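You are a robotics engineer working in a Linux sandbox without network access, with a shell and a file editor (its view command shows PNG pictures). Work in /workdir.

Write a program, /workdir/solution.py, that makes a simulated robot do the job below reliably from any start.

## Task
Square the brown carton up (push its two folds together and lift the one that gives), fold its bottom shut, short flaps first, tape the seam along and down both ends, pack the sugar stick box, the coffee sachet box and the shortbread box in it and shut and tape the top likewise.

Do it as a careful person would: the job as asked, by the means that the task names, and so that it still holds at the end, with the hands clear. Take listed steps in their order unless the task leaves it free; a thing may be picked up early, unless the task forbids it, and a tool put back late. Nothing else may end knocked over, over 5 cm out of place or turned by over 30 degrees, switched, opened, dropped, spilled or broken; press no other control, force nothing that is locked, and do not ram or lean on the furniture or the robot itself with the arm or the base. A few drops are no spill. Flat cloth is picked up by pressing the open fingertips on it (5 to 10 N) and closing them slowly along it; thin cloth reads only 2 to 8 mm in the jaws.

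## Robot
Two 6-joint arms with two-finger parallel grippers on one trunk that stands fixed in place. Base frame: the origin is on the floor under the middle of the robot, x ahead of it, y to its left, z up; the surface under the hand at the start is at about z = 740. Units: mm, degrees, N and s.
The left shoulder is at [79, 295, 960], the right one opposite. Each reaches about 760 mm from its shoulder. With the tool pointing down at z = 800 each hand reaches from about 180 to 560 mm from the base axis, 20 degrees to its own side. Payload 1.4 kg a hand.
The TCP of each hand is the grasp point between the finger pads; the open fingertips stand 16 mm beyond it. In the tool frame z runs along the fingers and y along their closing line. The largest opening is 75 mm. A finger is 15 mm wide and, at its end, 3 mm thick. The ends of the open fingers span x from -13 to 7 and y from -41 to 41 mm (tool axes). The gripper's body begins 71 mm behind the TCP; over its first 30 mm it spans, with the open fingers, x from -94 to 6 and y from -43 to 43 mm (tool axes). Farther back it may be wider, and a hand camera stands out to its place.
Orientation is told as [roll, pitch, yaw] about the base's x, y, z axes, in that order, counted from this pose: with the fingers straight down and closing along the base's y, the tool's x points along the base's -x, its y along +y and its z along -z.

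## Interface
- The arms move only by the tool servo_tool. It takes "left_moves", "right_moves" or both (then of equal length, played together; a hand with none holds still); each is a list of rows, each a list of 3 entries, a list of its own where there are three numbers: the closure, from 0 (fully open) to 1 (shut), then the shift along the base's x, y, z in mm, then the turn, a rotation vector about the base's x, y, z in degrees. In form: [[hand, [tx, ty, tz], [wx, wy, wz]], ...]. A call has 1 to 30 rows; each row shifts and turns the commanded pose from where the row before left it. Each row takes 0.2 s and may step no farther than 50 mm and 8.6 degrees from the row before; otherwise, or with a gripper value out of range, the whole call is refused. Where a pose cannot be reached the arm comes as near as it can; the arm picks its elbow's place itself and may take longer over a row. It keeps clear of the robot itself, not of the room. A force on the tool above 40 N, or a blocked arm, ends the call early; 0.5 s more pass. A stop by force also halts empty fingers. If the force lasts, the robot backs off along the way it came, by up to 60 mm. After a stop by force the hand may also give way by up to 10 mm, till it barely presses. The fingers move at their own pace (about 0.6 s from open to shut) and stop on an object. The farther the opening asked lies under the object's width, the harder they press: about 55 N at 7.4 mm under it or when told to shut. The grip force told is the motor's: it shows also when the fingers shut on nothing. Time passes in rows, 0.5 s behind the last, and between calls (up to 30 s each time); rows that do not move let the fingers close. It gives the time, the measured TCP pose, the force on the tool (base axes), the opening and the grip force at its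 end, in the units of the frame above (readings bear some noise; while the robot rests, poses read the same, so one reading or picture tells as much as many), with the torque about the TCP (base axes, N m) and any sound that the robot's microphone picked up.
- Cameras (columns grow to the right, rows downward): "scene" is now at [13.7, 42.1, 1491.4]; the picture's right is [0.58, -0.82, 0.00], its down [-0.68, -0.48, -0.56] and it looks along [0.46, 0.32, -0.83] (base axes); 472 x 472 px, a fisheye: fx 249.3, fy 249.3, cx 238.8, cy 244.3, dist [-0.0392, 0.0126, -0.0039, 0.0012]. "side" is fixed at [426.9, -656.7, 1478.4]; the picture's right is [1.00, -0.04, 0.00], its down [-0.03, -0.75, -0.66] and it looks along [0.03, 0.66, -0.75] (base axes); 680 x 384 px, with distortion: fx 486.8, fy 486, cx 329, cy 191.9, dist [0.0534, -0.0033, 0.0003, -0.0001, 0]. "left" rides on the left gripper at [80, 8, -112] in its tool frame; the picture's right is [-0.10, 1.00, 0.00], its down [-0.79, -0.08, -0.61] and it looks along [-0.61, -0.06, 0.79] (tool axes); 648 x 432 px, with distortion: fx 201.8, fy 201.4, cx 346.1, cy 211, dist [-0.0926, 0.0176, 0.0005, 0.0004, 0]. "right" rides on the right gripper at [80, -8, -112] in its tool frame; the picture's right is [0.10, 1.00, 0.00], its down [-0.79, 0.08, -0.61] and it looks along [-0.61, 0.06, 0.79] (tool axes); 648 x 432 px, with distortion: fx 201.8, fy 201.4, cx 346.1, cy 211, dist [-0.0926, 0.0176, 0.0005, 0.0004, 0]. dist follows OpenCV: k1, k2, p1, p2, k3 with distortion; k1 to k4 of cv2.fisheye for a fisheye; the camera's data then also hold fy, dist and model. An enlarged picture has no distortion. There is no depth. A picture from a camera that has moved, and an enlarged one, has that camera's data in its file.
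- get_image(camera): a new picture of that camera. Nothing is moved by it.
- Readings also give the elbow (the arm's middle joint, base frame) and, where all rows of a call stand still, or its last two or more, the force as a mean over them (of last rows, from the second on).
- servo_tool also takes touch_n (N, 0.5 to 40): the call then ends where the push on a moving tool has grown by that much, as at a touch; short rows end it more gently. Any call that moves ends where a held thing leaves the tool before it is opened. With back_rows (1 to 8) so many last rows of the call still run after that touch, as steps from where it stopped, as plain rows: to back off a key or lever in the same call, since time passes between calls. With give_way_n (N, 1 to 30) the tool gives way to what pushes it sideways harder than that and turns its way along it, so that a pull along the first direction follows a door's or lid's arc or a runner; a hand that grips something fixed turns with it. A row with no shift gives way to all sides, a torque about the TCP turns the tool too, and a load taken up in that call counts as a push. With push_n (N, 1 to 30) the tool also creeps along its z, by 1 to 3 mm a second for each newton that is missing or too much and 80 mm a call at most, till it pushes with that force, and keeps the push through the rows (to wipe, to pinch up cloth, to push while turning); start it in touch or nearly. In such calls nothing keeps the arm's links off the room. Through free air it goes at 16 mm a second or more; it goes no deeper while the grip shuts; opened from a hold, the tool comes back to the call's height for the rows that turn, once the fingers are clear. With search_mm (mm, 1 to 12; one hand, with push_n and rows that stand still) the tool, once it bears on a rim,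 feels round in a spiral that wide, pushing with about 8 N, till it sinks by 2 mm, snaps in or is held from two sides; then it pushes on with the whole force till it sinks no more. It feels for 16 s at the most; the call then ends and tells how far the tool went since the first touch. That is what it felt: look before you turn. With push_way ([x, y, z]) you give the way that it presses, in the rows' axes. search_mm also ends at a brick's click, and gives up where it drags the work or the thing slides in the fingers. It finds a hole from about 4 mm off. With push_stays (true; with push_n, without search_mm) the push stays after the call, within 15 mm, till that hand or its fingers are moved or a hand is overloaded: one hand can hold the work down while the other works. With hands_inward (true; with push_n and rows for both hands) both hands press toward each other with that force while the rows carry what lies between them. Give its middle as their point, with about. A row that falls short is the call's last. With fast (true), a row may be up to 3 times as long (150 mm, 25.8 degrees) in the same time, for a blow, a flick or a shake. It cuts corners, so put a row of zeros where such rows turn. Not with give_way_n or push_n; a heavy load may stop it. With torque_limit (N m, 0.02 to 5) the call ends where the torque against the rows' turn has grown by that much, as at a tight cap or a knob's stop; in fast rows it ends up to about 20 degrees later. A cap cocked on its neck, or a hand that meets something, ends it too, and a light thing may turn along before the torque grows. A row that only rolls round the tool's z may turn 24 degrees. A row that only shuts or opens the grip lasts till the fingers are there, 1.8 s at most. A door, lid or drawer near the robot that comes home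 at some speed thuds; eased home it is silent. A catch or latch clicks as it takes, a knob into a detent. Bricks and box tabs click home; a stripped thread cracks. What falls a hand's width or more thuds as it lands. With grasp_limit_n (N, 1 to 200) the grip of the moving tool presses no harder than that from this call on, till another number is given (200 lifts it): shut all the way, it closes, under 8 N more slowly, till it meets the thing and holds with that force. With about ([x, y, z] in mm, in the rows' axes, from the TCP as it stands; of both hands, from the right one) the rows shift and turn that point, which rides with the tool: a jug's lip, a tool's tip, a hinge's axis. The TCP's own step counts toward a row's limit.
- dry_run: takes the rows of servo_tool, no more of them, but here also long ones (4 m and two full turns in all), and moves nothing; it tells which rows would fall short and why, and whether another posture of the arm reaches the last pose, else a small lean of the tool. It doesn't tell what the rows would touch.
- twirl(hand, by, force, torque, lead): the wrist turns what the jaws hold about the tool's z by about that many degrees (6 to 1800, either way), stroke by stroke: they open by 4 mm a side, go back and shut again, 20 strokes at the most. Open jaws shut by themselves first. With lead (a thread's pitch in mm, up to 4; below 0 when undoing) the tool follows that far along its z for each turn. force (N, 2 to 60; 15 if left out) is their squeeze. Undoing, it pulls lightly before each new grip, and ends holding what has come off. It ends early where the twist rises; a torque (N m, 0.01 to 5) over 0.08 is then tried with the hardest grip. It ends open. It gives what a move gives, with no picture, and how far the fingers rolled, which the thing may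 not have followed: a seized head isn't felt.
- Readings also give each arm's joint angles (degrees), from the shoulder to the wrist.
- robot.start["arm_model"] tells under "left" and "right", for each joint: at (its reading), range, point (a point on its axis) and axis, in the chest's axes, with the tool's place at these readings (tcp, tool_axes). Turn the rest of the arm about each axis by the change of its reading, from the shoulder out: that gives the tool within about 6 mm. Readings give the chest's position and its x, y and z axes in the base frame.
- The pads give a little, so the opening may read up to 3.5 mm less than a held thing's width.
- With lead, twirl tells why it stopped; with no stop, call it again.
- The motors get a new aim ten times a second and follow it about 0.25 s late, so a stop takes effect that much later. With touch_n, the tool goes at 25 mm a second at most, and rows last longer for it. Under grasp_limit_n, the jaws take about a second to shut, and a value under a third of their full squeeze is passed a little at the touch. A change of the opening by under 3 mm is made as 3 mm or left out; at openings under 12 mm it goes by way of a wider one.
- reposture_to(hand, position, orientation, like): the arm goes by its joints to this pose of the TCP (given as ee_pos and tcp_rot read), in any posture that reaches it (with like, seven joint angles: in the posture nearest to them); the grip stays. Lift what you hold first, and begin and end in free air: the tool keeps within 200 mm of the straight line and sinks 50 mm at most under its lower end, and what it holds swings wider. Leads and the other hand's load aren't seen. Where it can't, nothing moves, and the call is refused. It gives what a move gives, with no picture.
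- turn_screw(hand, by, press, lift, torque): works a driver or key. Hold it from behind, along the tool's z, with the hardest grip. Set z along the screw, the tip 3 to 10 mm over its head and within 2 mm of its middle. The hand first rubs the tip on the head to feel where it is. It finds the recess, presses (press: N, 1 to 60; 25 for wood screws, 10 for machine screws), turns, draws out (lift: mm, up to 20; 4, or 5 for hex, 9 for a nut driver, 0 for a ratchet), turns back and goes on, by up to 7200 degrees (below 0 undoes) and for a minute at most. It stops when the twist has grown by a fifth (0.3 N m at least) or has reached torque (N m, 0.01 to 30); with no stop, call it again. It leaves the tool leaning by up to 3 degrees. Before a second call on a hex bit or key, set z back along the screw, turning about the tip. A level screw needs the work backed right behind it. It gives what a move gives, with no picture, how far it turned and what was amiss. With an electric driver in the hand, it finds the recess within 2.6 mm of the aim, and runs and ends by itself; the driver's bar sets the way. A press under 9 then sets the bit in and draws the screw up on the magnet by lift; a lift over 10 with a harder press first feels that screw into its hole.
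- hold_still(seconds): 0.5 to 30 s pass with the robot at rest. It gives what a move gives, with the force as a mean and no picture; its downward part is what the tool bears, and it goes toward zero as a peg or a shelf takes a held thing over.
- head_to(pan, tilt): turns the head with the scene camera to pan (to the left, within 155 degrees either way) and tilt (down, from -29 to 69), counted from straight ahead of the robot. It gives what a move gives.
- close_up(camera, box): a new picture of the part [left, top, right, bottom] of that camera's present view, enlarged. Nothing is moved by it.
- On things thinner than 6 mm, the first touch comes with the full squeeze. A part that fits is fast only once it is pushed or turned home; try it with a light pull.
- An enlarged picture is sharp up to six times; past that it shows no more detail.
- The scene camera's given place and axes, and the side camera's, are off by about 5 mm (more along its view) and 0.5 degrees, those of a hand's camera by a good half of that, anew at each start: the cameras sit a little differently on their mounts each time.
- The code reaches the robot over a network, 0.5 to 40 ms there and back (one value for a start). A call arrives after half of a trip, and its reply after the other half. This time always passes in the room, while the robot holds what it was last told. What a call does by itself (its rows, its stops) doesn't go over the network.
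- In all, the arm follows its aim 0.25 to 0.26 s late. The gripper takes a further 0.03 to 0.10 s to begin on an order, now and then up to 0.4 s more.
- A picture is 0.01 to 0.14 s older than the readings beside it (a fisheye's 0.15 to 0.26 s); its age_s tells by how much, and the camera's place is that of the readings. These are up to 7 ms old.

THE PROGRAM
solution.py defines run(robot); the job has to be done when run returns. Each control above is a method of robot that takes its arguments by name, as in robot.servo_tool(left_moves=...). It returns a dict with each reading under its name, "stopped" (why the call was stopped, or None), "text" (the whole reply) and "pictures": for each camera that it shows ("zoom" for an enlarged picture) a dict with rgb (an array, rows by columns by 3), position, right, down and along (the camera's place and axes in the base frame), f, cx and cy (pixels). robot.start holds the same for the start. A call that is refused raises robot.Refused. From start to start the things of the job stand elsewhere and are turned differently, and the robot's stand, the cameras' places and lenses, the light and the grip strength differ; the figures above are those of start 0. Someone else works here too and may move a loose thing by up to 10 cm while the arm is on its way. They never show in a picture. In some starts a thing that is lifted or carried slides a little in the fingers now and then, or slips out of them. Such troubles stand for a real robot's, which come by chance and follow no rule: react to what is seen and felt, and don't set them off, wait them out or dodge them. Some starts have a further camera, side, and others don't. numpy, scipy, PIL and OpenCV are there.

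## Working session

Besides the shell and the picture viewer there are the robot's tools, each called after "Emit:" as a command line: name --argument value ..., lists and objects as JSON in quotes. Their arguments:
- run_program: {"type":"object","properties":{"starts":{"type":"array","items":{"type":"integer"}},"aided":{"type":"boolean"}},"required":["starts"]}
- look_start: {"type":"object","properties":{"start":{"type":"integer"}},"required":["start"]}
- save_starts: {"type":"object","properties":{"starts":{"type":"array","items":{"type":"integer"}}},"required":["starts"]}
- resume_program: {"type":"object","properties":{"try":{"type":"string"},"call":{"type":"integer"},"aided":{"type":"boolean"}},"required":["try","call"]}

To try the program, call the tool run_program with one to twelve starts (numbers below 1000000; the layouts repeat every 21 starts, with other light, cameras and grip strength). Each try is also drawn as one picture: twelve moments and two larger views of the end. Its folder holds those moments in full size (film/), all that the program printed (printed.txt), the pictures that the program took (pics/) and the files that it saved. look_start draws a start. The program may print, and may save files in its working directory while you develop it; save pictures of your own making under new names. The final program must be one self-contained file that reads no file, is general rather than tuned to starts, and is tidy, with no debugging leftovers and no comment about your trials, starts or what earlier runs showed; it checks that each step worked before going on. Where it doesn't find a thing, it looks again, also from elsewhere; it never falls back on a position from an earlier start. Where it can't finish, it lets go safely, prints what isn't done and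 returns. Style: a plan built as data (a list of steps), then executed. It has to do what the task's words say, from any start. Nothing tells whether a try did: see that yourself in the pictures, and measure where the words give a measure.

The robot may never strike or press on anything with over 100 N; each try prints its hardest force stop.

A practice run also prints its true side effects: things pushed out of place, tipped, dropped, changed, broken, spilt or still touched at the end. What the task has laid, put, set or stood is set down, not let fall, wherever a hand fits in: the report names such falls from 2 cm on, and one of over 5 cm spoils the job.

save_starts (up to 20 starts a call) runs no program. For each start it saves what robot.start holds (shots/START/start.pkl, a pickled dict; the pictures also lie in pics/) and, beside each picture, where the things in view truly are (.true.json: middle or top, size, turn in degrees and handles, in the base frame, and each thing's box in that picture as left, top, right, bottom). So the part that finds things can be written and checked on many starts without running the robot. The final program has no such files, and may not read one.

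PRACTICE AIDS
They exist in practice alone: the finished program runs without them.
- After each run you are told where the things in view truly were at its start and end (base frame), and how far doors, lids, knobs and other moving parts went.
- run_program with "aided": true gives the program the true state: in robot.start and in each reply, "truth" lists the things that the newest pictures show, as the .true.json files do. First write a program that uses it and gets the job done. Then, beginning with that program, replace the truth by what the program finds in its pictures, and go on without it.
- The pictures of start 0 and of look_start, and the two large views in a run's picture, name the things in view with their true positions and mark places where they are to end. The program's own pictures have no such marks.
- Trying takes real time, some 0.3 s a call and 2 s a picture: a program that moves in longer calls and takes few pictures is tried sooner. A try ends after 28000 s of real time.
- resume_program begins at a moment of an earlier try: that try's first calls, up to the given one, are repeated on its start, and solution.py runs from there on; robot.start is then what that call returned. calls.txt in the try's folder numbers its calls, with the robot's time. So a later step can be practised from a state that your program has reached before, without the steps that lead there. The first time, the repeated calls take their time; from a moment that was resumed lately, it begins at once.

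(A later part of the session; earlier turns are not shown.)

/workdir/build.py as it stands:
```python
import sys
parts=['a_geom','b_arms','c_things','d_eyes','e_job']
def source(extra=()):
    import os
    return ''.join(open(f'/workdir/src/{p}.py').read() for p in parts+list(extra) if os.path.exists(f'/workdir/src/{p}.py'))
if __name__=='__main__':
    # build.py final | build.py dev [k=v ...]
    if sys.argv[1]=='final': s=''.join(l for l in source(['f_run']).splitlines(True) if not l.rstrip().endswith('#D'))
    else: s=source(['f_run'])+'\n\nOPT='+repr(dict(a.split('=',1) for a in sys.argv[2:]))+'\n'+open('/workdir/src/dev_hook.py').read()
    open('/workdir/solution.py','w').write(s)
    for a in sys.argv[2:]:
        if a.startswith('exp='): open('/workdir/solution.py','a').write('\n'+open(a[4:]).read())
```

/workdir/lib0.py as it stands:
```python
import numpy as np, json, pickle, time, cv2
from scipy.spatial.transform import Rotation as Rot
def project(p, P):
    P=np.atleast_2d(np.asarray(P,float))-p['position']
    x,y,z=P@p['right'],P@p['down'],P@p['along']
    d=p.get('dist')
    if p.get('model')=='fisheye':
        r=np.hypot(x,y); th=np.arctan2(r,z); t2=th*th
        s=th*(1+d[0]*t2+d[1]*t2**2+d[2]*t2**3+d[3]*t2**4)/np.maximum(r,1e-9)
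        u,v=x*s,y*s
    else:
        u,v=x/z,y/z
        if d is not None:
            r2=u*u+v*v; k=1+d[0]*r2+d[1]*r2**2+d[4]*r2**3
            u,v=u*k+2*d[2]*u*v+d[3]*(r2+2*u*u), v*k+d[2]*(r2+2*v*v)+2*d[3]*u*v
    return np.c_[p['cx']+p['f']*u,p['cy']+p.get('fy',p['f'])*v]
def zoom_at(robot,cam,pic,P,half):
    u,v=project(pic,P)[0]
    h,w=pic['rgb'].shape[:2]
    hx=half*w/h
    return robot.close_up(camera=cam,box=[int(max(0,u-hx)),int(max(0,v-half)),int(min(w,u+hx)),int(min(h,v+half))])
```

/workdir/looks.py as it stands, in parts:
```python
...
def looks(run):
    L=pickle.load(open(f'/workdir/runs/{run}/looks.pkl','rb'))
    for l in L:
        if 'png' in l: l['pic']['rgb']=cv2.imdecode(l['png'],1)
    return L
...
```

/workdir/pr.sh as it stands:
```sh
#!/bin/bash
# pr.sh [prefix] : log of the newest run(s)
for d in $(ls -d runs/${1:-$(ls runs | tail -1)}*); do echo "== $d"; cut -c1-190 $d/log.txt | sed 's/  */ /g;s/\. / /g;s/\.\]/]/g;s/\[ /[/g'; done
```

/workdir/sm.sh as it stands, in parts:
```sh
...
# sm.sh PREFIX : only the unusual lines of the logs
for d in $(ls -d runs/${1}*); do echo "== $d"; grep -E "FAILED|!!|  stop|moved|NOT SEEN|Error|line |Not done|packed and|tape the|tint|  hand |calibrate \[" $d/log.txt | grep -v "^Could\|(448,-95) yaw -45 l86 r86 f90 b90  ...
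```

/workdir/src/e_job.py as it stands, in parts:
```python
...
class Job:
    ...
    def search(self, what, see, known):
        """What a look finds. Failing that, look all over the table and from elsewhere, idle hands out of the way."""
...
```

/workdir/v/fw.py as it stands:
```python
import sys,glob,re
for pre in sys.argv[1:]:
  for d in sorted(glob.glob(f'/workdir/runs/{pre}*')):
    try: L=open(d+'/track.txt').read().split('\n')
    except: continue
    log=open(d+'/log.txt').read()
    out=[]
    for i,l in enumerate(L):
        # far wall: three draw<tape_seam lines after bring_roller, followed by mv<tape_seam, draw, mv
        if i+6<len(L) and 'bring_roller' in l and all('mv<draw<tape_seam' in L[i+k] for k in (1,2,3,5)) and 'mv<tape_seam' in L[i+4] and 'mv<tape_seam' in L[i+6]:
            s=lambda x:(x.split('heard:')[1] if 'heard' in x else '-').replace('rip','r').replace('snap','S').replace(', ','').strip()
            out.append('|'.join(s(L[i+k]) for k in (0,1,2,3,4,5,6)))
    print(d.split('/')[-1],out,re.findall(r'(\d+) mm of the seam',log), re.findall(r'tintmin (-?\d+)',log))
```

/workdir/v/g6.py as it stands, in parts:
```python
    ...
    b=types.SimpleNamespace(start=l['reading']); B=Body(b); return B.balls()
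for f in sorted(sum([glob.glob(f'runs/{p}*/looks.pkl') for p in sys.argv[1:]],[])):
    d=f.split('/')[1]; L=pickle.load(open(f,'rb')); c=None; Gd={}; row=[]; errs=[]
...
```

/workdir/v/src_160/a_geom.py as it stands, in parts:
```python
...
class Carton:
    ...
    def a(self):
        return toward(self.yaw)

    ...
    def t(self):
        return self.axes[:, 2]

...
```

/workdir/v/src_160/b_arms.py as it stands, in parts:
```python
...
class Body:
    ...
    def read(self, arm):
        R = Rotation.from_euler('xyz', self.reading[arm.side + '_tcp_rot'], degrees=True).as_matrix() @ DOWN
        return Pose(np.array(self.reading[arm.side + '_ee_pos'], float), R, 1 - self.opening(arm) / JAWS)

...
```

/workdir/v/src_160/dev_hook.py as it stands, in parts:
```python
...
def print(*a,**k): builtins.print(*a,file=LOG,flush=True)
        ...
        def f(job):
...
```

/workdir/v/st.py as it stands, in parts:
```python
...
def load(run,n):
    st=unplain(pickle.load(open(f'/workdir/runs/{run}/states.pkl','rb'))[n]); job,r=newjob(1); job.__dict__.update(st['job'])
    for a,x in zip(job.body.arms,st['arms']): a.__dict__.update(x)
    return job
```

```bash
cd /workdir && sed -i "s/L=open(d+'\/track.txt').read().split/L=open(d+'\/track.txt').read().replace('mv<','').split/; s/'mv<draw<tape_seam' in/'servo draw<tape_seam' in/; s/'mv<tape_seam' in/'servo tape_seam' in/g" v/fw.py && python3 v/fw.py 13 14 15 16 | grep -v "\[\] \[\] \[\]" | cut -c1-150
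```

```text
130_start11 ['-|r|r|r|S|-|-', '-|r|r|rSr|S|-|-'] [] []
130_start12 ['-|r|r|r|S|-|-'] [] []
130_start15 ['-|r|r|-|-|-|-', '-|r|r|rSr|S|-|-'] [] []
130_start16 ['-|r|r|r|S|-|-', '-|r|r|r|SrS|-|-'] [] []
130_start17 ['-|-|r|-|-|-|-', '-|-|r|r|S|-|-', '-|-|Sr|r|S|-|-', '-|-|r|-|-|-|-'] ['20', '20', '20', '20', '10', '10', '10', '10'] []
133_start12 ['-|r|r|r|S|-|-', '-|r|r|rSr|S|-|-'] [] []
133_start17 ['-|r|r|r|S|-|-', '-|-|r|rSr|S|-|-'] [] []
133_start18 ['-|r|r|r|S|-|-', '-|r|r|r|SrS|-|-'] [] []
133_start19 ['-|r|r|r|S|-|-'] [] []
133_start20 ['-|r|r|r|S|-|-', '-|r|r|r|SrS|-|-'] [] []
134_start21 ['-|-|r|r|S|-|-', '-|-|r|rSr|S|-|-'] [] []
134_start23 ['-|-|r|-|-|-|-', '-|-|r|rSr|S|-|-'] [] []
134_start26 ['-|r|r|r|S|-|-', '-|r|r|r|SrS|-|-'] [] []
134_start27 ['-|r|r|r|S|-|-', '-|r|r|rSr|S|-|-'] [] []
134_start35 ['-|-|r|r|S|-|-', '-|r|r|rSr|S|-|-'] [] []
134_start40 ['-|r|r|r|S|-|-', '-|r|r|r|SrS|-|-'] [] []
138_start28 ['-|r|r|r|S|-|-', '-|r|r|r|SrS|-|-'] [] []
138_start32 ['-|r|r|r|S|-|-', '-|r|r|r|SrS|-|-'] [] []
138_start37 ['-|r|r|r|S|-|-'] [] []
138_start38 ['-|r|r|r|S|-|-'] [] []
140_start38 ['-|-|r|rSr|S|-|-'] [] []
142_start43 ['-|r|r|r|S|-|-', '-|r|r|rSr|S|-|-'] [] []
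142_start45 ['-|-|r|-|-|-|-', '-|-|r|rSr|S|-|-'] [] []
142_start46 ['-|r|r|-|-|-|-', '-|r|r|rSr|S|-|-'] [] []
142_start50 ['-|r|r|r|S|-|-', '-|r|r|rSr|S|-|-'] [] []
142_start51 ['-|r|r|r|S|-|-', '-|r|r|rSr|S|-|-'] [] []
142_start56 ['-|r|r|r|S|-|-', '-|r|r|rSr|S|-|-'] [] []
145_start60 ['-|r|r|r|S|-|-', '-|r|r|rSr|S|-|-'] [] []
145_start61 ['-|r|r|r|S|-|-', '-|r|r|rSr|S|-|-'] [] []
148_start61 ['-|r|r|r|S|-|-'] [] []
153_start68 ['-|r|r|r|S|-|-', '-|r|r|rSr|S|-|-'] [] []
153_start70 ['-|r|r|r|S|-|-', '-|r|r|r|SrS|-|-'] [] []
153_start71 ['-|r|r|r|S|-|-', '-|r|r|r|SrS|-|-'] [] []
153_start72 ['-|r|r|r|S|-|-', '-|r|r|r|SrS|-|-'] [] []
153_start77 ['-|r|r|r|S|-|-', '-|r|r|r|SrS|-|-'] [] []
153_start80 ['-|r|r|r|S|-|-', '-|-|r|rSr|S|-|-'] [] []
160_start76 ['-|r|r|r|S|-|-', '-|r|r|r|SrS|-|-'] [] []
160_start78 ['-|r|r|r|S|-|-', '-|r|r|rSr|S|-|-'] [] []
160_start79 ['-|r|r|r|S|-|-', '-|r|r|rSr|S|-|-'] [] []
160_start81 ['-|r|r|r|S|-|-', '-|r|r|rSr|S|-|-'] [] []
160_start82 ['-|r|r|-|-|-|S', '-|r|r|rSr|S|-|-'] [] []
160_start83 ['-|r|r|r|S|-|-', '-|r|r|rSr|S|-|-'] [] []
161_start84 ['-|r|r|r|S|-|-', '-|r|r|rSr|S|-|-'] [] []
161_start85 ['-|r|r|r|S|-|-', '-|r|r|rSr|S|-|-'] [] []
161_start86 ['-|-|r|-|-|-|S', '-|-|r|rSr|S|-|-'] [] []
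161_start87 ['-|-|r|-|-|-|S', '-|-|r|Sr|-|-|S'] [] []
161_start88 ['-|r|r|r|S|-|-', '-|-|r|rSr|S|-|-'] [] []
161_start89 ['-|r|r|r|S|-|-', '-|r|r|rSr|S|-|-'] [] []
161_start90 ['-|r|r|r|S|-|-', '-|r|r|rSr|S|-|-'] [] []
161_start91 ['-|r|r|r|S|-|-', '-|r|r|r|SrS|-|-'] [] []
161_start92 ['-|r|r|r|S|-|-', '-|r|r|rSr|S|-|-'] [] []
161_start93 ['-|r|r|r|S|-|-', '-|r|r|rSr|S|-|-'] [] []
162_start101 ['-|-|-|-|S|-|-', '-|-|-|-|-|-|S', '-|-|-|-|-|-|-', '-|-|r|-|S|-|-', '-|-|r|rSr|S|-|-'] ['40', '40', '40', '40', '40', '40'] []
162_start94 ['-|r|r|r|S|-|-'] [] []
162_start95 ['-|r|r|r|S|-|-', '-|r|r|rSr|S|-|-'] [] []
162_start96 ['-|r|r|r|S|-|-', '-|r|r|rSr|S|-|-'] [] []
162_start97 ['-|r|r|r|S|-|-', '-|r|r|r|SrS|-|-'] [] []
162_start98 ['-|r|r|r|S|-|-', '-|r|r|r|SrS|-|-'] [] []
```

```bash
cd /workdir && sed -n 300,428p src/d_eyes.py; cat v/end.py
```

```text
            sheet = easel(*place)
            inside, outside = view.sample(white, sheet.centre + (rim * (sheet.size / 2 + [[[-6]], [[14]]])) @ sheet.axes.T).mean(1)
            return inside - outside

        start = max(product(np.arange(front + 250, front + 700, 12), range(-450, 300, 25), (-14, -7, 0, 7, 14)), key=contrast)
        place, plainness = climb(contrast, start, (8, 12, 3))
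        return Room(front, left, [easel(*place, 170)] if plainness > .25 else [])

    def carton(self, guess, anywhere):
        """The carton, which is flat if there is no guess. An open one may have been tipped over or stood up."""
        view = self.look((WHOLE_TABLE if anywhere else on_table(guess.x, guess.y, 0, (480, 480, 180))).points())
        evidence, found = view.cardness(), []
        kinds = [guess, *guess.tumbled()] if guess else [Carton(0, 0, -90, 90, 2)]
        for kind in kinds:
            in_sight = not kind.tip or not view.total(1.0 * view.hidden, [panel.points() for panel in kind.panels()])
            names = ['x', 'y', 'yaw'] + ['corner'] * (kind.corner > 30 and not kind.floored and not kind.flaps['front'] and in_sight)

            def posed(parameters):
                return replace(kind, **dict(zip(names, map(float, parameters))))

            patches = view.patches(evidence > 0, kind.centre[2], 1)
            if kind.corner < 30:
                starts = [[x, y, wrapped(yaw + 90, 180) - 90] for x, y, yaw in patches]
            else:
                starts = [[x, y, kind.yaw + turn, 90][:len(names)] for x, y, _ in patches for turn in (0, -35, 35)]
            best, total = view.fit(partial(view.total, evidence), lambda p: [panel.points() for panel in posed(p).panels()], starts,
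                                   (6, 6, 3, 4)[:len(names)], [getattr(kind, name) for name in names] if kind is guess else None)
            if best is not None:
                face, due = view.upper_face(posed(best)), 'tape' if kind.taped else 'wall' if kind.tip else 'inside'
                found.append((face == due or (face is None and kind is guess), total, posed(best)))
        return max(found, key=lambda option: option[:2])[2] if found else None

    def shows_folded(self, carton):
        """Whether the left flap lies shut: if it does not, the shaded inside shows in its place."""
        view = self.look(on_table(carton.x, carton.y, 0, (480, 480, 180)).points())
        grid = np.array([[carton.on_top(u, n, -4) for n in range(0, 51, 5)] for u in range(-100, -49, 5)])
        print('   folded', np.percentile(view.sample(view.light - self.wood[2], grid), (25, 50, 75)).round(2).tolist(), view.sample(view.hidden, grid).mean().round(2))  #D
        return view.sample((view.light < self.wood[2] - .42) & ~view.hidden, grid).mean() < .5

    def bare_top(self, carton):
        """How much of the seam, along the top and down the left end, shows no tape."""
        view = self.look(on_table(carton.x, carton.y, carton.yaw, (LENGTH + 40, WIDTH + 40, 2 * (carton.centre[2] - TABLE) + 50)).points())
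        return view.bare(carton, [(u, 0) for u in range(-110, 111, 10)] + [(-LENGTH / 2 - BOARD, -down) for down in range(10, 51, 10)])

    def bare_end(self, carton, arm):
        """How much of the right end, which only a hand's camera can see, shows no tape."""
        return self.hand_view(arm).bare(carton, [(LENGTH / 2 + BOARD, -down) for down in range(12, 43, 10)])

    def shows_inside(self, carton, name):
        """Whether a box is to be seen through the open top of the carton."""
        mouth = Box(carton.at(t=LONG_HINGE + FLAP), carton.axes, np.array([LENGTH, WIDTH, 0]) * .9).points()
        view = self.look(np.r_[mouth, mouth - 100 * Z])
        area = view.cover([on_table(carton.x, carton.y, carton.yaw, (*GOODS[name][:2], 0)).points()]).sum()
        print('   inside', name, round(view.total(1.0 * view.shows(GOODS_COLOURS[name]), [mouth]) / area, 2))  #D
        return view.total(1.0 * view.shows(GOODS_COLOURS[name]), [mouth]) > .15 * area

    def goods(self, guesses, carton, anywhere):
        """The named boxes, lying on the table, if all of them are found. The carton may hide them."""
        view = self.look(GOODS_SIDE.points() if anywhere else
                         np.concatenate([on_table(*box.centre[:2], 0, (340, 340, 40)).points() for box in guesses.values()]))
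        view.hidden |= view.cover([panel.points() for panel in carton.panels()]) > 0
        goods, side = {}, view.cover([GOODS_SIDE.points()])
        for name, guess in guesses.items():
            evidence, size = view.colouring(GOODS_COLOURS[name]) * side, GOODS[name]
            best, _ = view.fit(partial(view.total, evidence), lambda p: [on_table(*p, size).points()],
                               view.patches(evidence > 0, TABLE + size[2] / 2), (3, 3, 4), guess and place_of(guess))
            if best is None:
                return None
            goods[name] = on_table(*best, size)
        return goods

    def gun(self, guess, others, fallen, anywhere):
        """The gun, face up on the table or, if it may have fallen, any way up. Other things may hide it."""
        view = self.look((WHOLE_TABLE if anywhere else on_table(*guess.centre[:2], 0, (440, 440, 50))).points())
        clear, found = view.cover([box.points() for box in others]) == 0, []
        colour, redness = view.colouring('red', 'orange') * clear, (1.0 * view.shows('red') - view.shows('orange')) * clear
        metal = (.5 * (view.shows('grey') & ~view.hidden) - view.shows('red', 'orange')) * clear - colour - redness
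        self.fits = {}  #D
        # each patch may be the roll or the handle
        marks = [(np.array([x, y, 0]), GUN_ROLL - part) for name, part in (('orange', GUN_ROLL), ('red', GUN_HANDLE))
                 for x, y, _ in view.patches(view.shows(name) & clear, TABLE + 45)]

        def worth(parts):
            return view.total(colour, parts) + view.total(redness, parts[2:]) + view.total(metal, parts[4:])

        for bank, turns in [(0, [TURNS])] + [(180, [TURNS]), (90, [TURNS, TURNS])] * fallen:
            def outline(parameters):
                gun = resting_gun(bank, *parameters)
                return gun_outline(gun.centre, gun.axes, view.position)

            starts = []
            for mark, lever in marks:
                options = [[*(mark + resting_gun(bank, 0, 0, *turn).axes @ lever)[:2], *turn] for turn in product(*turns)]
                starts += sorted(options, key=lambda start: -worth(outline(start)))[:2 * len(turns)]
            known = [*(guess.centre + guess.axes @ GUN_ROLL)[:2], heading(guess.axes[:, 0])] if guess and bank == 0 else None
            best, total = view.fit(worth, outline, starts, [4] * (2 + len(turns)), known)
            if best is not None:
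                found.append((total, resting_gun(bank, *best)))
                self.fits[bank] = total, total / view.cover(outline(best)).sum()  #D
                if bank == 0 and total > .65 * view.cover(outline(best)).sum():
                    break
        return max(found, key=lambda option: option[0])[1] if found else None

    def roller(self, hand, point, axes, height):
        """The place of the held gun's roller, known to be at a height, and the gun's axes."""
        view = self.look(np.array([point - 80 * Z, hand.p + 50 * Z]))
        stroke = np.zeros((201, 201), np.uint8)
        half = np.subtract(*view.pixels(np.array([point, point + 40 * Z]))).astype(int)
        cv2.line(stroke, 100 - half, 100 + half, 1)
        # closing along the gun bridges the gleam on the tape
        framed = np.pad(view.colouring('red', 'orange'), 100, constant_values=-1)
        evidence = cv2.morphologyEx(framed, cv2.MORPH_CLOSE, stroke)[100:-100, 100:-100]

        def posed(p):
            return np.array([p[0], p[1], height]), turned(p[2:]) @ axes

        def outline(p):
            place, turned_axes = posed(p)
            return gun_outline(place - turned_axes @ GUN_ROLLER, turned_axes)

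        def score(p):
            place, turned_axes = posed(p)
            stray = (place + turned_axes @ (GUN_GRIP - GUN_ROLLER) - hand.p) @ turned_axes / [10, 4, 8]
            return view.total(evidence, outline(p)) - 40 * (stray @ stray + ((p[2:] / [5, 5, 2]) ** 2).sum())

        best = np.r_[point[:2], 0, 0, 0]
        for step in (8, 4, 2):
            best, total = climb(score, best, step * np.array([1, 1, .4, .4, .4]), 300)
        return posed(best) if total > .25 * view.cover(outline(best)).sum() else None
"""end.py PREFIX: per try, the pictures of both tape checks (top + left end by the head, right end by the hand) and the end"""
import sys,glob,cv2,numpy as np
rows=[]; H=190
for d in sorted(sum([glob.glob(f'/workdir/runs/{p}*') for p in sys.argv[1:]],[])):
    fs=sorted(glob.glob(d+'/pics/*.png'),key=lambda f:int(f.split('/')[-1].split('_')[0])); R=[i for i,f in enumerate(fs) if f.endswith('right.png') and 'zoom' in fs[i-1] and i+1<len(fs) and 'right' not in fs[i+1] and i>40]
    ims=[]
    for i in ([R[0],R[-1]] if R else []):
        ims+=[cv2.imread(fs[i-1]),cv2.imread(fs[i])[40:300,340:]]
    film=cv2.imread(d+'/film.png'); ims.append(film[film.shape[0]-400:,120:520])
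    r=np.hstack([cv2.resize(im,(int(im.shape[1]*H/im.shape[0]),H),interpolation=cv2.INTER_AREA) for im in ims]); cv2.putText(r,d.split('/')[-1],(3,14),0,.5,(0,255,255),1); rows.append(r)
W=max(r.shape[1] for r in rows); rows=[np.pad(r,((0,0),(0,W-r.shape[1]),(0,0))) for r in rows]
cv2.imwrite('/workdir/v/a.png',np.vstack(rows))
```

```bash
cd /workdir && cat > v/end2.py <<'E'
"""end2.py RUN...: enlarged pictures of each tape check by the head"""
import sys,glob,cv2,pickle,numpy as np
ims=[]
for p in sys.argv[1:]:
  for d in sorted(glob.glob(f'/workdir/runs/{p}*')):
    L=pickle.load(open(d+'/looks.pkl','rb'))
    for l in L:
        if l['kind']=='bare_top':
            im=cv2.imdecode(l['png'],1); im=cv2.resize(im,(int(im.shape[1]*330/im.shape[0]),330),interpolation=cv2.INTER_AREA)
            im=im[:, :330] if im.shape[1]>=330 else np.pad(im,((0,0),(0,330-im.shape[1]),(0,0)))
            im=im.copy(); cv2.putText(im,d.split('/')[-1]+f" #{l['n']}",(3,14),0,.5,(0,255,255),1); ims.append(im)
while len(ims)%4: ims.append(0*ims[0])
cv2.imwrite('/workdir/v/a.png',np.vstack([np.hstack(ims[i:i+4]) for i in range(0,len(ims),4)]))
E
python3 v/end2.py 161_start87 161_start86 161_start84 162_start101
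```

```text
(no output)
```

View /workdir/v/a.png

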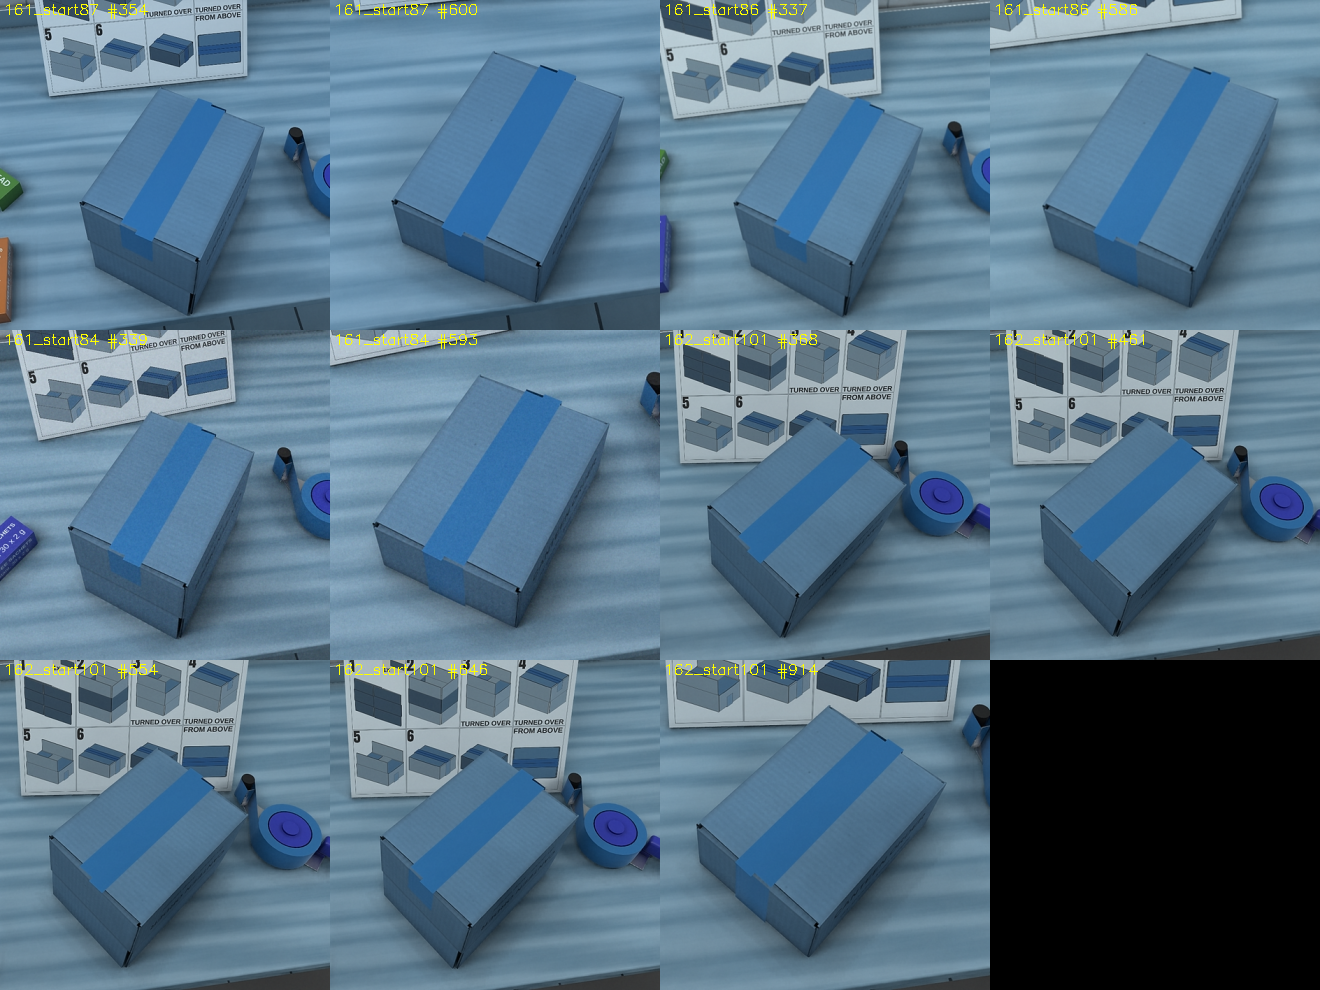

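```bash
cd /workdir && python3 build.py dev resume=162_start101 look=1 v=tape_seam steps=2 retry=0
```

```text
(no output)
```

Emit:
resume_program --try "162_start101" --call 254 --aided true

```text
start 101: the program ran to its end; ended at 595 s after 79 calls; force stops 0; side effects: order gun is still touched; picture: runs/163_start101/film.png
truly, at the start (base frame, mm): brown carton middle [336.0, -73.0, 742.0], turned -89.0 degrees; sugar stick box middle [271.0, 160.0, 758.0], turned -99.0 degrees; brown carton inside top [291.0, -74.0, 828.0], turned -89.0 degrees; coffee sachet box middle [377.0, 213.0, 760.0], turned 115.0 degrees; shortbread box middle [530.0, 179.0, 757.0], turned -92.0 degrees; brown carton left wall middle [335.0, -38.0, 749.0], turned to 2.0 degrees (shut 90.0, open 0.0); brown carton left bottom flap middle [245.0, -40.0, 749.0], turned to 0.0 degrees (shut 90.0, open 0.0); brown carton front bottom flap middle [242.0, -75.0, 742.0], turned to 0.0 degrees (shut 90.0, open 0.0); brown carton left top flap middle [425.0, -37.0, 749.0], turned to 0.0 degrees (shut 90.0, open 0.0); brown carton front top flap middle [429.0, -72.0, 742.0], turned to 0.0 degrees (shut 90.0, open 0.0); brown carton back wall middle [338.0, -243.0, 752.0], turned to 178.0 degrees (shut 90.0, open 0.0); brown carton back bottom flap middle [245.0, -245.0, 752.0], turned to 0.0 degrees (shut 90.0, open 0.0); brown carton back top flap middle [432.0, -242.0, 752.0], turned to 0.0 degrees (shut 90.0, open 0.0); brown carton right wall middle [339.0, -279.0, 745.0], turned to 2.0 degrees (shut 90.0, open 0.0); brown carton right bottom flap middle [249.0, -280.0, 745.0], turned to -0.0 degrees (shut 90.0, open 0.0); brown carton right top flap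 middle [429.0, -277.0, 745.0], turned to -0.0 degrees (shut 90.0, open 0.0)
truly, at the end (base frame, mm): brown carton middle [292.0, -221.0, 876.0], turned -54.0 degrees; sugar stick box middle [271.0, 160.0, 758.0], turned -99.0 degrees; brown carton inside top [362.0, -170.0, 921.0], turned -54.0 degrees; coffee sachet box middle [377.0, 213.0, 760.0], turned 115.0 degrees; shortbread box middle [530.0, 179.0, 757.0], turned -92.0 degrees; red tape gun middle [506.0, -358.0, 1086.0], turned -162.0 degrees; brown carton back bottom flap middle [401.0, -149.0, 927.0], turned to 90.3 degrees (shut 90.0, open 0.0); brown carton back wall middle [436.0, -124.0, 876.0], turned to 92.3 degrees (shut 90.0, open 0.0); brown carton left bottom flap middle [316.0, -110.0, 923.0], turned to 90.0 degrees (shut 90.0, open 0.0); brown carton left wall middle [292.0, -74.0, 876.0], turned to 87.7 degrees (shut 90.0, open 0.0); brown carton front bottom flap middle [327.0, -195.0, 927.0], turned to 90.1 degrees (shut 90.0, open 0.0); brown carton back top flap middle [435.0, -125.0, 783.0], turned to 2.2 degrees (shut 90.0, open 0.0); brown carton right bottom flap middle [411.0, -235.0, 923.0], turned to 90.0 degrees (shut 90.0, open 0.0); brown carton left top flap middle [292.0, -74.0, 787.0], turned to -0.0 degrees (shut 90.0, open 0.0); brown carton right wall middle [436.0, -271.0, 876.0], turned to 87.7 degrees (shut 90.0, open 0.0); brown carton front top flap middle [292.0, -221.0, 783.0], turned to 0.9 degrees (shut 90.0, open 0.0)
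truly, parts that move: brown carton left wall turns from 90 (shut) to 0 (open) degrees: 2 at the start, 2 to 135 on the way, 87.7 at the end; brown carton left bottom flap turns from 90 (shut) to 0 (open) degrees: 0 at the start, 0 to 146.8 on the way, 90 at the end; brown carton front bottom flap turns from 90 (shut) to 0 (open) degrees: 0 at the start, -0.7 to 90.3 on the way, 90.1 at the end; brown carton left top flap turns from 90 (shut) to 0 (open) degrees: 0 at the start, 0 to 0 on the way, -0 at the end; brown carton front top flap turns from 90 (shut) to 0 (open) degrees: 0 at the start, -5.2 to 5 on the way, 0.9 at the end; brown carton back wall turns from 90 (shut) to 0 (open) degrees: 178 at the start, 45 to 178 on the way, 92.3 at the end; brown carton back bottom flap turns from 90 (shut) to 0 (open) degrees: 0 at the start, -3.1 to 90.3 on the way, 90.3 at the end; brown carton back top flap turns from 90 (shut) to 0 (open) degrees: 0 at the start, -0.1 to 6.6 on the way, 2.2 at the end
0 troubles | 14 #328 t=594 tape the bottom: (364,-172) yaw -54  | stops 0
```

```bash
cd /workdir && ./pr.sh 163 | sed 's/l90 r90 f90 b90//' | cut -c1-170
```

```text
== runs/163_start101
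resumed 162_start101 254
 see 266 roller seen-read [-5.4 -3.9 0.4] turn [0.5 1.1 1.7] err [-1.2 0.5 0.8]
13 #267 t=523 take the tape gun to the bottom: (366,-170) yaw -54  
 268 draw (366,-170) yaw -54  er[-1 -1 -6] rol[146 5 -53] true[146 4 -59] turn[-1 -1 -0] 
 270 draw (366,-170) yaw -54  er[-3 0 -3] rol[148 8 -49] true[148 7 -54] turn[-1 -1 -0] 
 272 draw (366,-170) yaw -54  er[-2 -1 -6] rol[145 8 -47] true[144 7 -53] turn[-1 -0 -0] 
 274 draw (366,-170) yaw -54  er[-2 2 -2] rip rol[131 11 -39] true[136 10 -45] turn[-1 -1 -0] 
 276 draw (366,-170) yaw -54  er[1 2 -7] rol[131 11 -34] true[135 9 -42] turn[-1 -2 0] 
 278 draw (366,-170) yaw -54  er[0 2 1] rol[131 10 -50] true[134 8 -57] turn[-1 -1 -0] 
 280 draw (366,-170) yaw -54  er[1 1 -7] rol[131 8 -36] true[136 6 -44] turn[-1 -2 -0] 
 282 draw (366,-170) yaw -54  er[0 2 -5] rip, rip rol[131 8 -10] true[135 6 -17] turn[-1 -2 -0] 
 284 tape_seam (366,-170) yaw -54  er[-15 19 -5] rol[88 -1 38] true[89 -1 32] turn[-1 -1 -0] 
 286 draw (366,-170) yaw -54  er[-4 0 -7] rol[95 -10 21] true[97 -11 19] turn[0 -1 -1] 
 288 draw (366,-170) yaw -54  er[-6 0 -10] rol[97 -6 20] true[99 -7 18] turn[-0 -1 -0] 
 290 draw (366,-170) yaw -54  er[-6 1 -9] rol[99 -1 24] true[100 -4 23] turn[-0 -1 -1] 
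 292 draw (366,-170) yaw -54  er[-4 -1 -10] rip rol[102 1 11] true[102 2 11] turn[0 -1 -1] 
 294 draw (366,-170) yaw -54  er[-5 3 -9] rol[104 2 11] true[105 2 11] turn[0 -2 -1] 
 296 draw (366,-170) yaw -54  er[1 -3 -10] rip rol[89 0 11] true[92 -1 11] turn[0 -2 -1] 
 298 draw (366,-170) yaw -54  er[0 -0 -10] rip, rip rol[48 -1 11] true[48 -1 11] turn[1 -1 -1] 
 300 tape_seam (364,-172) yaw -54  el[-3 2 -2] 
 303 draw (364,-172) yaw -54  er[-1 0 -11] rip, rip, rip, rip rol[-40 -4 10] true[-38 -5 11] turn[1 -1 -1] 
 305 draw (364,-172) yaw -54  er[-0 1 -10] rip, rip, rip rol[-107 -1 10] true[-105 -3 11] turn[1 -2 -1] 
 307 draw (364,-172) yaw -54  er[-3 7 -12] rip rol[-136 -1 1] true[-138 -5 -0] turn[1 -1 -1] 
 309 draw (364,-172) yaw -54  er[0 2 1] rol[-145 -5 20] true[-145 -10 19] turn[1 -1 -1] 
 311 draw (364,-172) yaw -54  er[0 1 1] rol[-152 -7 12] true[-152 -11 10] turn[1 -1 -1] 
 313 draw (364,-172) yaw -54  er[1 2 0] rol[-154 -7 9] true[-155 -11 7] turn[1 -1 -1] 
 315 draw (364,-172) yaw -54  er[0 4 2] rol[-155 -6 -22] true[-155 -10 -23] turn[2 -1 -1] 
 317 draw (364,-172) yaw -54  er[2 1 2] rol[-134 -9 -18] true[-137 -15 -21] turn[1 -1 -1] 
 319 draw (364,-172) yaw -54  er[1 2 6] rip rol[-134 -6 -43] true[-136 -9 -45] turn[1 -1 -0] 
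 321 draw (364,-172) yaw -54  er[1 3 6] rol[-135 -6 -63] true[-137 -10 -66] turn[1 -0 -0] 
 323 tape_seam (364,-172) yaw -54  er[-2 5 7] snap rol[-136 -1 -57] true[-141 -4 -60] turn[1 -0 -1] 
 325 draw (364,-172) yaw -54  er[-1 0 -2] rol[-161 -7 -66] true[-161 -9 -67] turn[1 -1 -1] 
 327 tape_seam (364,-172) yaw -54  el[-1 -1 -3] er[-5 3 -2] rol[181 0 23] true[182 3 15] turn[0 -1 -0] 
14 #328 t=594 tape the bottom: (364,-172) yaw -54  
```

```bash
cd /workdir && cat > v/wg.py <<'E'
import glob,re,numpy as np
for d in sorted(glob.glob('/workdir/runs/1[2-6]*')):
    try: L=open(d+'/log.txt').read().split('\n')
    except: continue
    rows=[]
    for l in L:
        m=re.search(r'\((\d+),(-?\d+)\) yaw (-?\d+).*rol\[([^\]]*)\] true\[([^\]]*)\]',l)
        if m: rows.append((int(m[3]),np.array(m[4].split(),float),np.array(m[5].split(),float)))
    if not rows: continue
    g=lambda f:[round(np.mean(x)) if x else None for x in [[t[1]-r[1] for y,r,t in rows if f(r)]]][0]
    print(d.split('/')[-1],'yaw',rows[0][0],len(rows),'near',g(lambda r:r[0]>125 and r[2]<-15),'top0',g(lambda r:70<r[0]<120 and 0<r[2]<18),'mid',g(lambda r:-60<r[0]<-20),'top1',g(lambda r:-125<r[0]<-90),'far',g(lambda r:r[0]<-128 and r[2]<-5), 'cal' if 'hand right' in '\n'.join(L) or 'resumed' in L[0] else '')
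E
python3 v/wg.py
```

```text
120_start3 yaw -38 36 near -10 top0 None mid None top1 None far None cal
121_start3 yaw -38 19 near -10 top0 None mid None top1 None far None cal
163_start101 yaw -54 29 near -1 top0 0 mid -1 top1 -2 far -4 cal
```

```bash
cd /workdir && for f in runs/1[0-6]*/solution.py; do g=$(grep -h "^WRIST_GIVE" $f); c=$(grep -c "def calibrate_hand" $f); o=$(grep -h "^OPT=" $f); echo "$(echo $f | cut -d/ -f2 | cut -d_ -f1) $g cal=$c $o"; done | uniq | cut -c1-170
```

```text
100  cal=0 OPT={'v': 'tape_seam,pack'}
101  cal=0 OPT={'v': 'stand_up,pack', 'resume': '100_start1:192', 'upto': '17'}
102  cal=0 OPT={'v': 'stand_up,pack', 'resume': '100_start1:192'}
103  cal=0 OPT={'v': 'tape_seam,pack,push_flap,square_up,stand_up,slide_carton,drag_nearer,carry_aside,lay_down'}
104  cal=0 OPT={'v': 'fold_right_flap,fold_long_flaps,tape_seam,lay_down,pack,drag_nearer,slide_carton'}
105  cal=0 OPT={'v': 'fold_left_flap', 'resume': '104_start6:77', 'upto': '7'}
106  cal=0 OPT={'v': 'fold_left_flap,fold_right_flap,fold_long_flaps', 'resume': '104_start6:77', 'upto': '9'}
107  cal=0 OPT={'v': 'fold_right_flap,fold_long_flaps', 'resume': '106_start6:108', 'upto': '9'}
108  cal=0 OPT={'v': 'fold_right_flap,fold_long_flaps,tape_seam,lay_down,pack', 'resume': '106_start6:108'}
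109  cal=0 OPT={}
110  cal=0 OPT={'v': 'fold_long_flaps,hold_flaps_shut'}
111  cal=0 OPT={'v': 'fold_long_flaps,hold_flaps_shut'}
112  cal=0 OPT={'v': 'tape_seam', 'look': '1', 'resume': '111', 'steps': '1'}
113  cal=0 OPT={'v': 'tape_seam', 'look': '1', 'resume': '111', 'steps': '1'}
114 WRIST_GIVE = [(-22, -8), (12, 0), (35, 3), (54, 9)] cal=0 OPT={'v': 'tape_seam', 'look': '1'}
115 WRIST_GIVE = [(-22, -8), (12, 0), (35, 3), (54, 9)] cal=0 OPT={'resume': '114', 'steps': '1'}
116 WRIST_GIVE = [(-22, -8), (12, 0), (35, 3), (54, 9)] cal=0 OPT={}
117 WRIST_GIVE = [(-22, -8), (12, 0), (35, 3), (54, 9)] cal=0 OPT={'resume': '116', 'exp': 'v/x1.py'}
118 WRIST_GIVE = [(-22, -8), (12, 0), (35, 3), (54, 9)] cal=0 OPT={'v': 'lay_down'}
119 WRIST_GIVE = [(-22, -8), (12, 0), (35, 3), (54, 9)] cal=0 OPT={'v': 'lay_down'}
120 WRIST_GIVE = [(-22, -8), (12, 0), (35, 3), (54, 9)] cal=0 OPT={'v': 'tape_seam', 'look': '2', 'resume': '119_start3', 'steps': '1', 'retry': '0'}
121 WRIST_GIVE = [(-22, -8), (12, 0), (35, 3), (54, 9)] cal=0 OPT={'v': 'tape_seam', 'look': '1', 'resume': '119_start3', 'steps': '1', 'retry': '0', 'exp': 'v/x2.py'}
122 WRIST_GIVE = [(-22, -8), (12, 0), (35, 3), (54, 9)] cal=0 OPT={}
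123 WRIST_GIVE = [(-22, -8), (12, 0), (35, 3), (54, 9)] cal=0 OPT={'resume': '122_start11', 'steps': '1', 'exp': 'v/x3.py'}
124 WRIST_GIVE = [(-22, -8), (12, 0), (35, 3), (54, 9)] cal=0 OPT={'resume': '122_start12', 'steps': '1', 'retry': '0', 'v': 'push_flap', 'exp': 'v/x3.py'}
125 WRIST_GIVE = [(-22, -8), (12, 0), (35, 3), (54, 9)] cal=0 OPT={'steps': '2', 'exp': 'v/x4.py'}
126 WRIST_GIVE = [(-22, -8), (12, 0), (35, 3), (54, 9)] cal=0 OPT={'steps': '2', 'exp': 'v/x4.py'}
127 WRIST_GIVE = [(-22, -8), (12, 0), (35, 3), (54, 9)] cal=2 OPT={}
128 WRIST_GIVE = [(-22, -8), (12, 0), (35, 3), (54, 9)] cal=2 OPT={'upto': '2', 'exp': 'v/x5.py'}
129 WRIST_GIVE = [(-22, -8), (12, 0), (35, 3), (54, 9)] cal=2 OPT={'upto': '2', 'exp': 'v/x5.py'}
130 WRIST_GIVE = [(-22, -8), (12, 0), (35, 3), (54, 9)] cal=2 OPT={}
131 WRIST_GIVE = [(-22, -8), (12, 0), (35, 3), (54, 9)] cal=2 OPT={'resume': '130_start12', 'steps': '6', 'v': 'spread_long_flaps,bend'}
132 WRIST_GIVE = [(-22, -8), (12, 0), (35, 3), (54, 9)] cal=2 OPT={'resume': '130_start12', 'steps': '5', 'v': 'spread_long_flaps,bend'}
133 WRIST_GIVE = [(-22, -8), (12, 0), (35, 3), (54, 9)] cal=2 OPT={}
134 WRIST_GIVE = [(-22, -8), (12, 0), (35, 3), (54, 9)] cal=2 OPT={}
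135 WRIST_GIVE = [(-22, -8), (12, 0), (35, 3), (54, 9)] cal=2 OPT={'resume': '134_start35', 'steps': '1', 'retry': '0', 'exp': 'v/x1.py'}
136 WRIST_GIVE = [(-22, -8), (12, 0), (35, 3), (54, 9)] cal=2 OPT={'resume': '134_start35', 'steps': '1', 'retry': '0', 'exp': 'v/x1.py'}
137 WRIST_GIVE = [(-22, -8), (12, 0), (35, 3), (54, 9)] cal=2 OPT={'resume': '134_start35', 'steps': '1', 'retry': '0', 'exp': 'v/x1.py'}
138 WRIST_GIVE = [(-22, -8), (12, 0), (35, 3), (54, 9)] cal=2 OPT={}
139 WRIST_GIVE = [(-22, -8), (12, 0), (35, 3), (54, 9)] cal=2 OPT={'exp': 'v/x1.py'}
140 WRIST_GIVE = [(-22, -8), (12, 0), (35, 3), (54, 9)] cal=2 OPT={'resume': '138_start38', 'v': 'stand_up,hook_flap'}
141 WRIST_GIVE = [(-22, -8), (12, 0), (35, 3), (54, 9)] cal=2 OPT={'resume': '138_start38', 'v': 'stand_up,hook_flap', 'steps': '1', 'exp': 'v/x2.py'}
142 WRIST_GIVE = [(-22, -8), (12, 0), (35, 3), (54, 9)] cal=2 OPT={}
143 WRIST_GIVE = [(-22, -8), (12, 0), (35, 3), (54, 9)] cal=2 
144 WRIST_GIVE = [(-22, -8), (12, 0), (35, 3), (54, 9)] cal=2 
145 WRIST_GIVE = [(-22, -8), (12, 0), (35, 3), (54, 9)] cal=2 OPT={}
146  cal=0 
147  cal=0 
148 WRIST_GIVE = [(-22, -8), (12, 0), (35, 3), (54, 9)] cal=2 OPT={'resume': '145_start61', 'steps': '4'}
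149 WRIST_GIVE = [(-22, -8), (12, 0), (35, 3), (54, 9)] cal=2 OPT={'resume': '148_start61', 'steps': '1', 'exp': 'v/drop.py', 'slot': '17', 'at': '(2,3,4,5,6,7,8,9)'}
150 WRIST_GIVE = [(-22, -8), (12, 0), (35, 3), (54, 9)] cal=2 OPT={'resume': '145_start61', 'steps': '1', 'exp': 'v/drop.py', 'slot': '17', 'at': '(2,3,4,5,6,7,8,9)'}
151 WRIST_GIVE = [(-22, -8), (12, 0), (35, 3), (54, 9)] cal=2 OPT={'resume': '145_start61', 'steps': '1', 'exp': 'v/drop.py', 'slot': '17', 'at': '(2,3,4,5,6,7,8,9)'}
152 WRIST_GIVE = [(-22, -8), (12, 0), (35, 3), (54, 9)] cal=2 OPT={'resume': '145_start61', 'steps': '1', 'exp': 'v/cyc.py', 'slot': '17', 'n': '25'}
153 WRIST_GIVE = [(-22, -8), (12, 0), (35, 3), (54, 9)] cal=2 OPT={}
154 WRIST_GIVE = [(-22, -8), (12, 0), (35, 3), (54, 9)] cal=2 
155 WRIST_GIVE = [(-22, -8), (12, 0), (35, 3), (54, 9)] cal=2 OPT={'resume': '145_start61', 'steps': '1', 'exp': 'v/drop.py', 'slot': '17', 'at': '(7,6,8,9,10,11)'}
156 WRIST_GIVE = [(-22, -8), (12, 0), (35, 3), (54, 9)] cal=2 OPT={'resume': '145_start61', 'steps': '1', 'exp': 'v/drop.py', 'slot': '17', 'at': '(7,5,6,6.5,8,9,10,11)'}
157 WRIST_GIVE = [(-22, -8), (12, 0), (35, 3), (54, 9)] cal=2 OPT={'resume': '145_start61', 'steps': '1', 'exp': 'v/drop.py', 'slot': '17', 'at': '(7,5,6,6.5,8,9,10,11)'}
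158 WRIST_GIVE = [(-22, -8), (12, 0), (35, 3), (54, 9)] cal=2 OPT={'resume': '145_start61', 'steps': '1', 'exp': 'v/drop.py', 'slot': '17', 'at': '(7,5,6,6.5,8,9,10,11)'}
159 WRIST_GIVE = [(-22, -8), (12, 0), (35, 3), (54, 9)] cal=2 OPT={'resume': '145_start61', 'steps': '1', 'exp': 'v/flip.py', 'slot': '17', 'n': '2'}
160 WRIST_GIVE = [(-22, -8), (12, 0), (35, 3), (54, 9)] cal=2 OPT={}
161 WRIST_GIVE = [(-22, -8), (12, 0), (35, 3), (54, 9)] cal=2 OPT={}
162 WRIST_GIVE = [(-22, -8), (12, 0), (35, 3), (54, 9)] cal=2 OPT={'exp': 'v/inject.py', 'what': 'gun'}
163 WRIST_GIVE = [(-22, -8), (12, 0), (35, 3), (54, 9)] cal=2 OPT={'resume': '162_start101', 'look': '1', 'v': 'tape_seam', 'steps': '2', 'retry': '0'}
```

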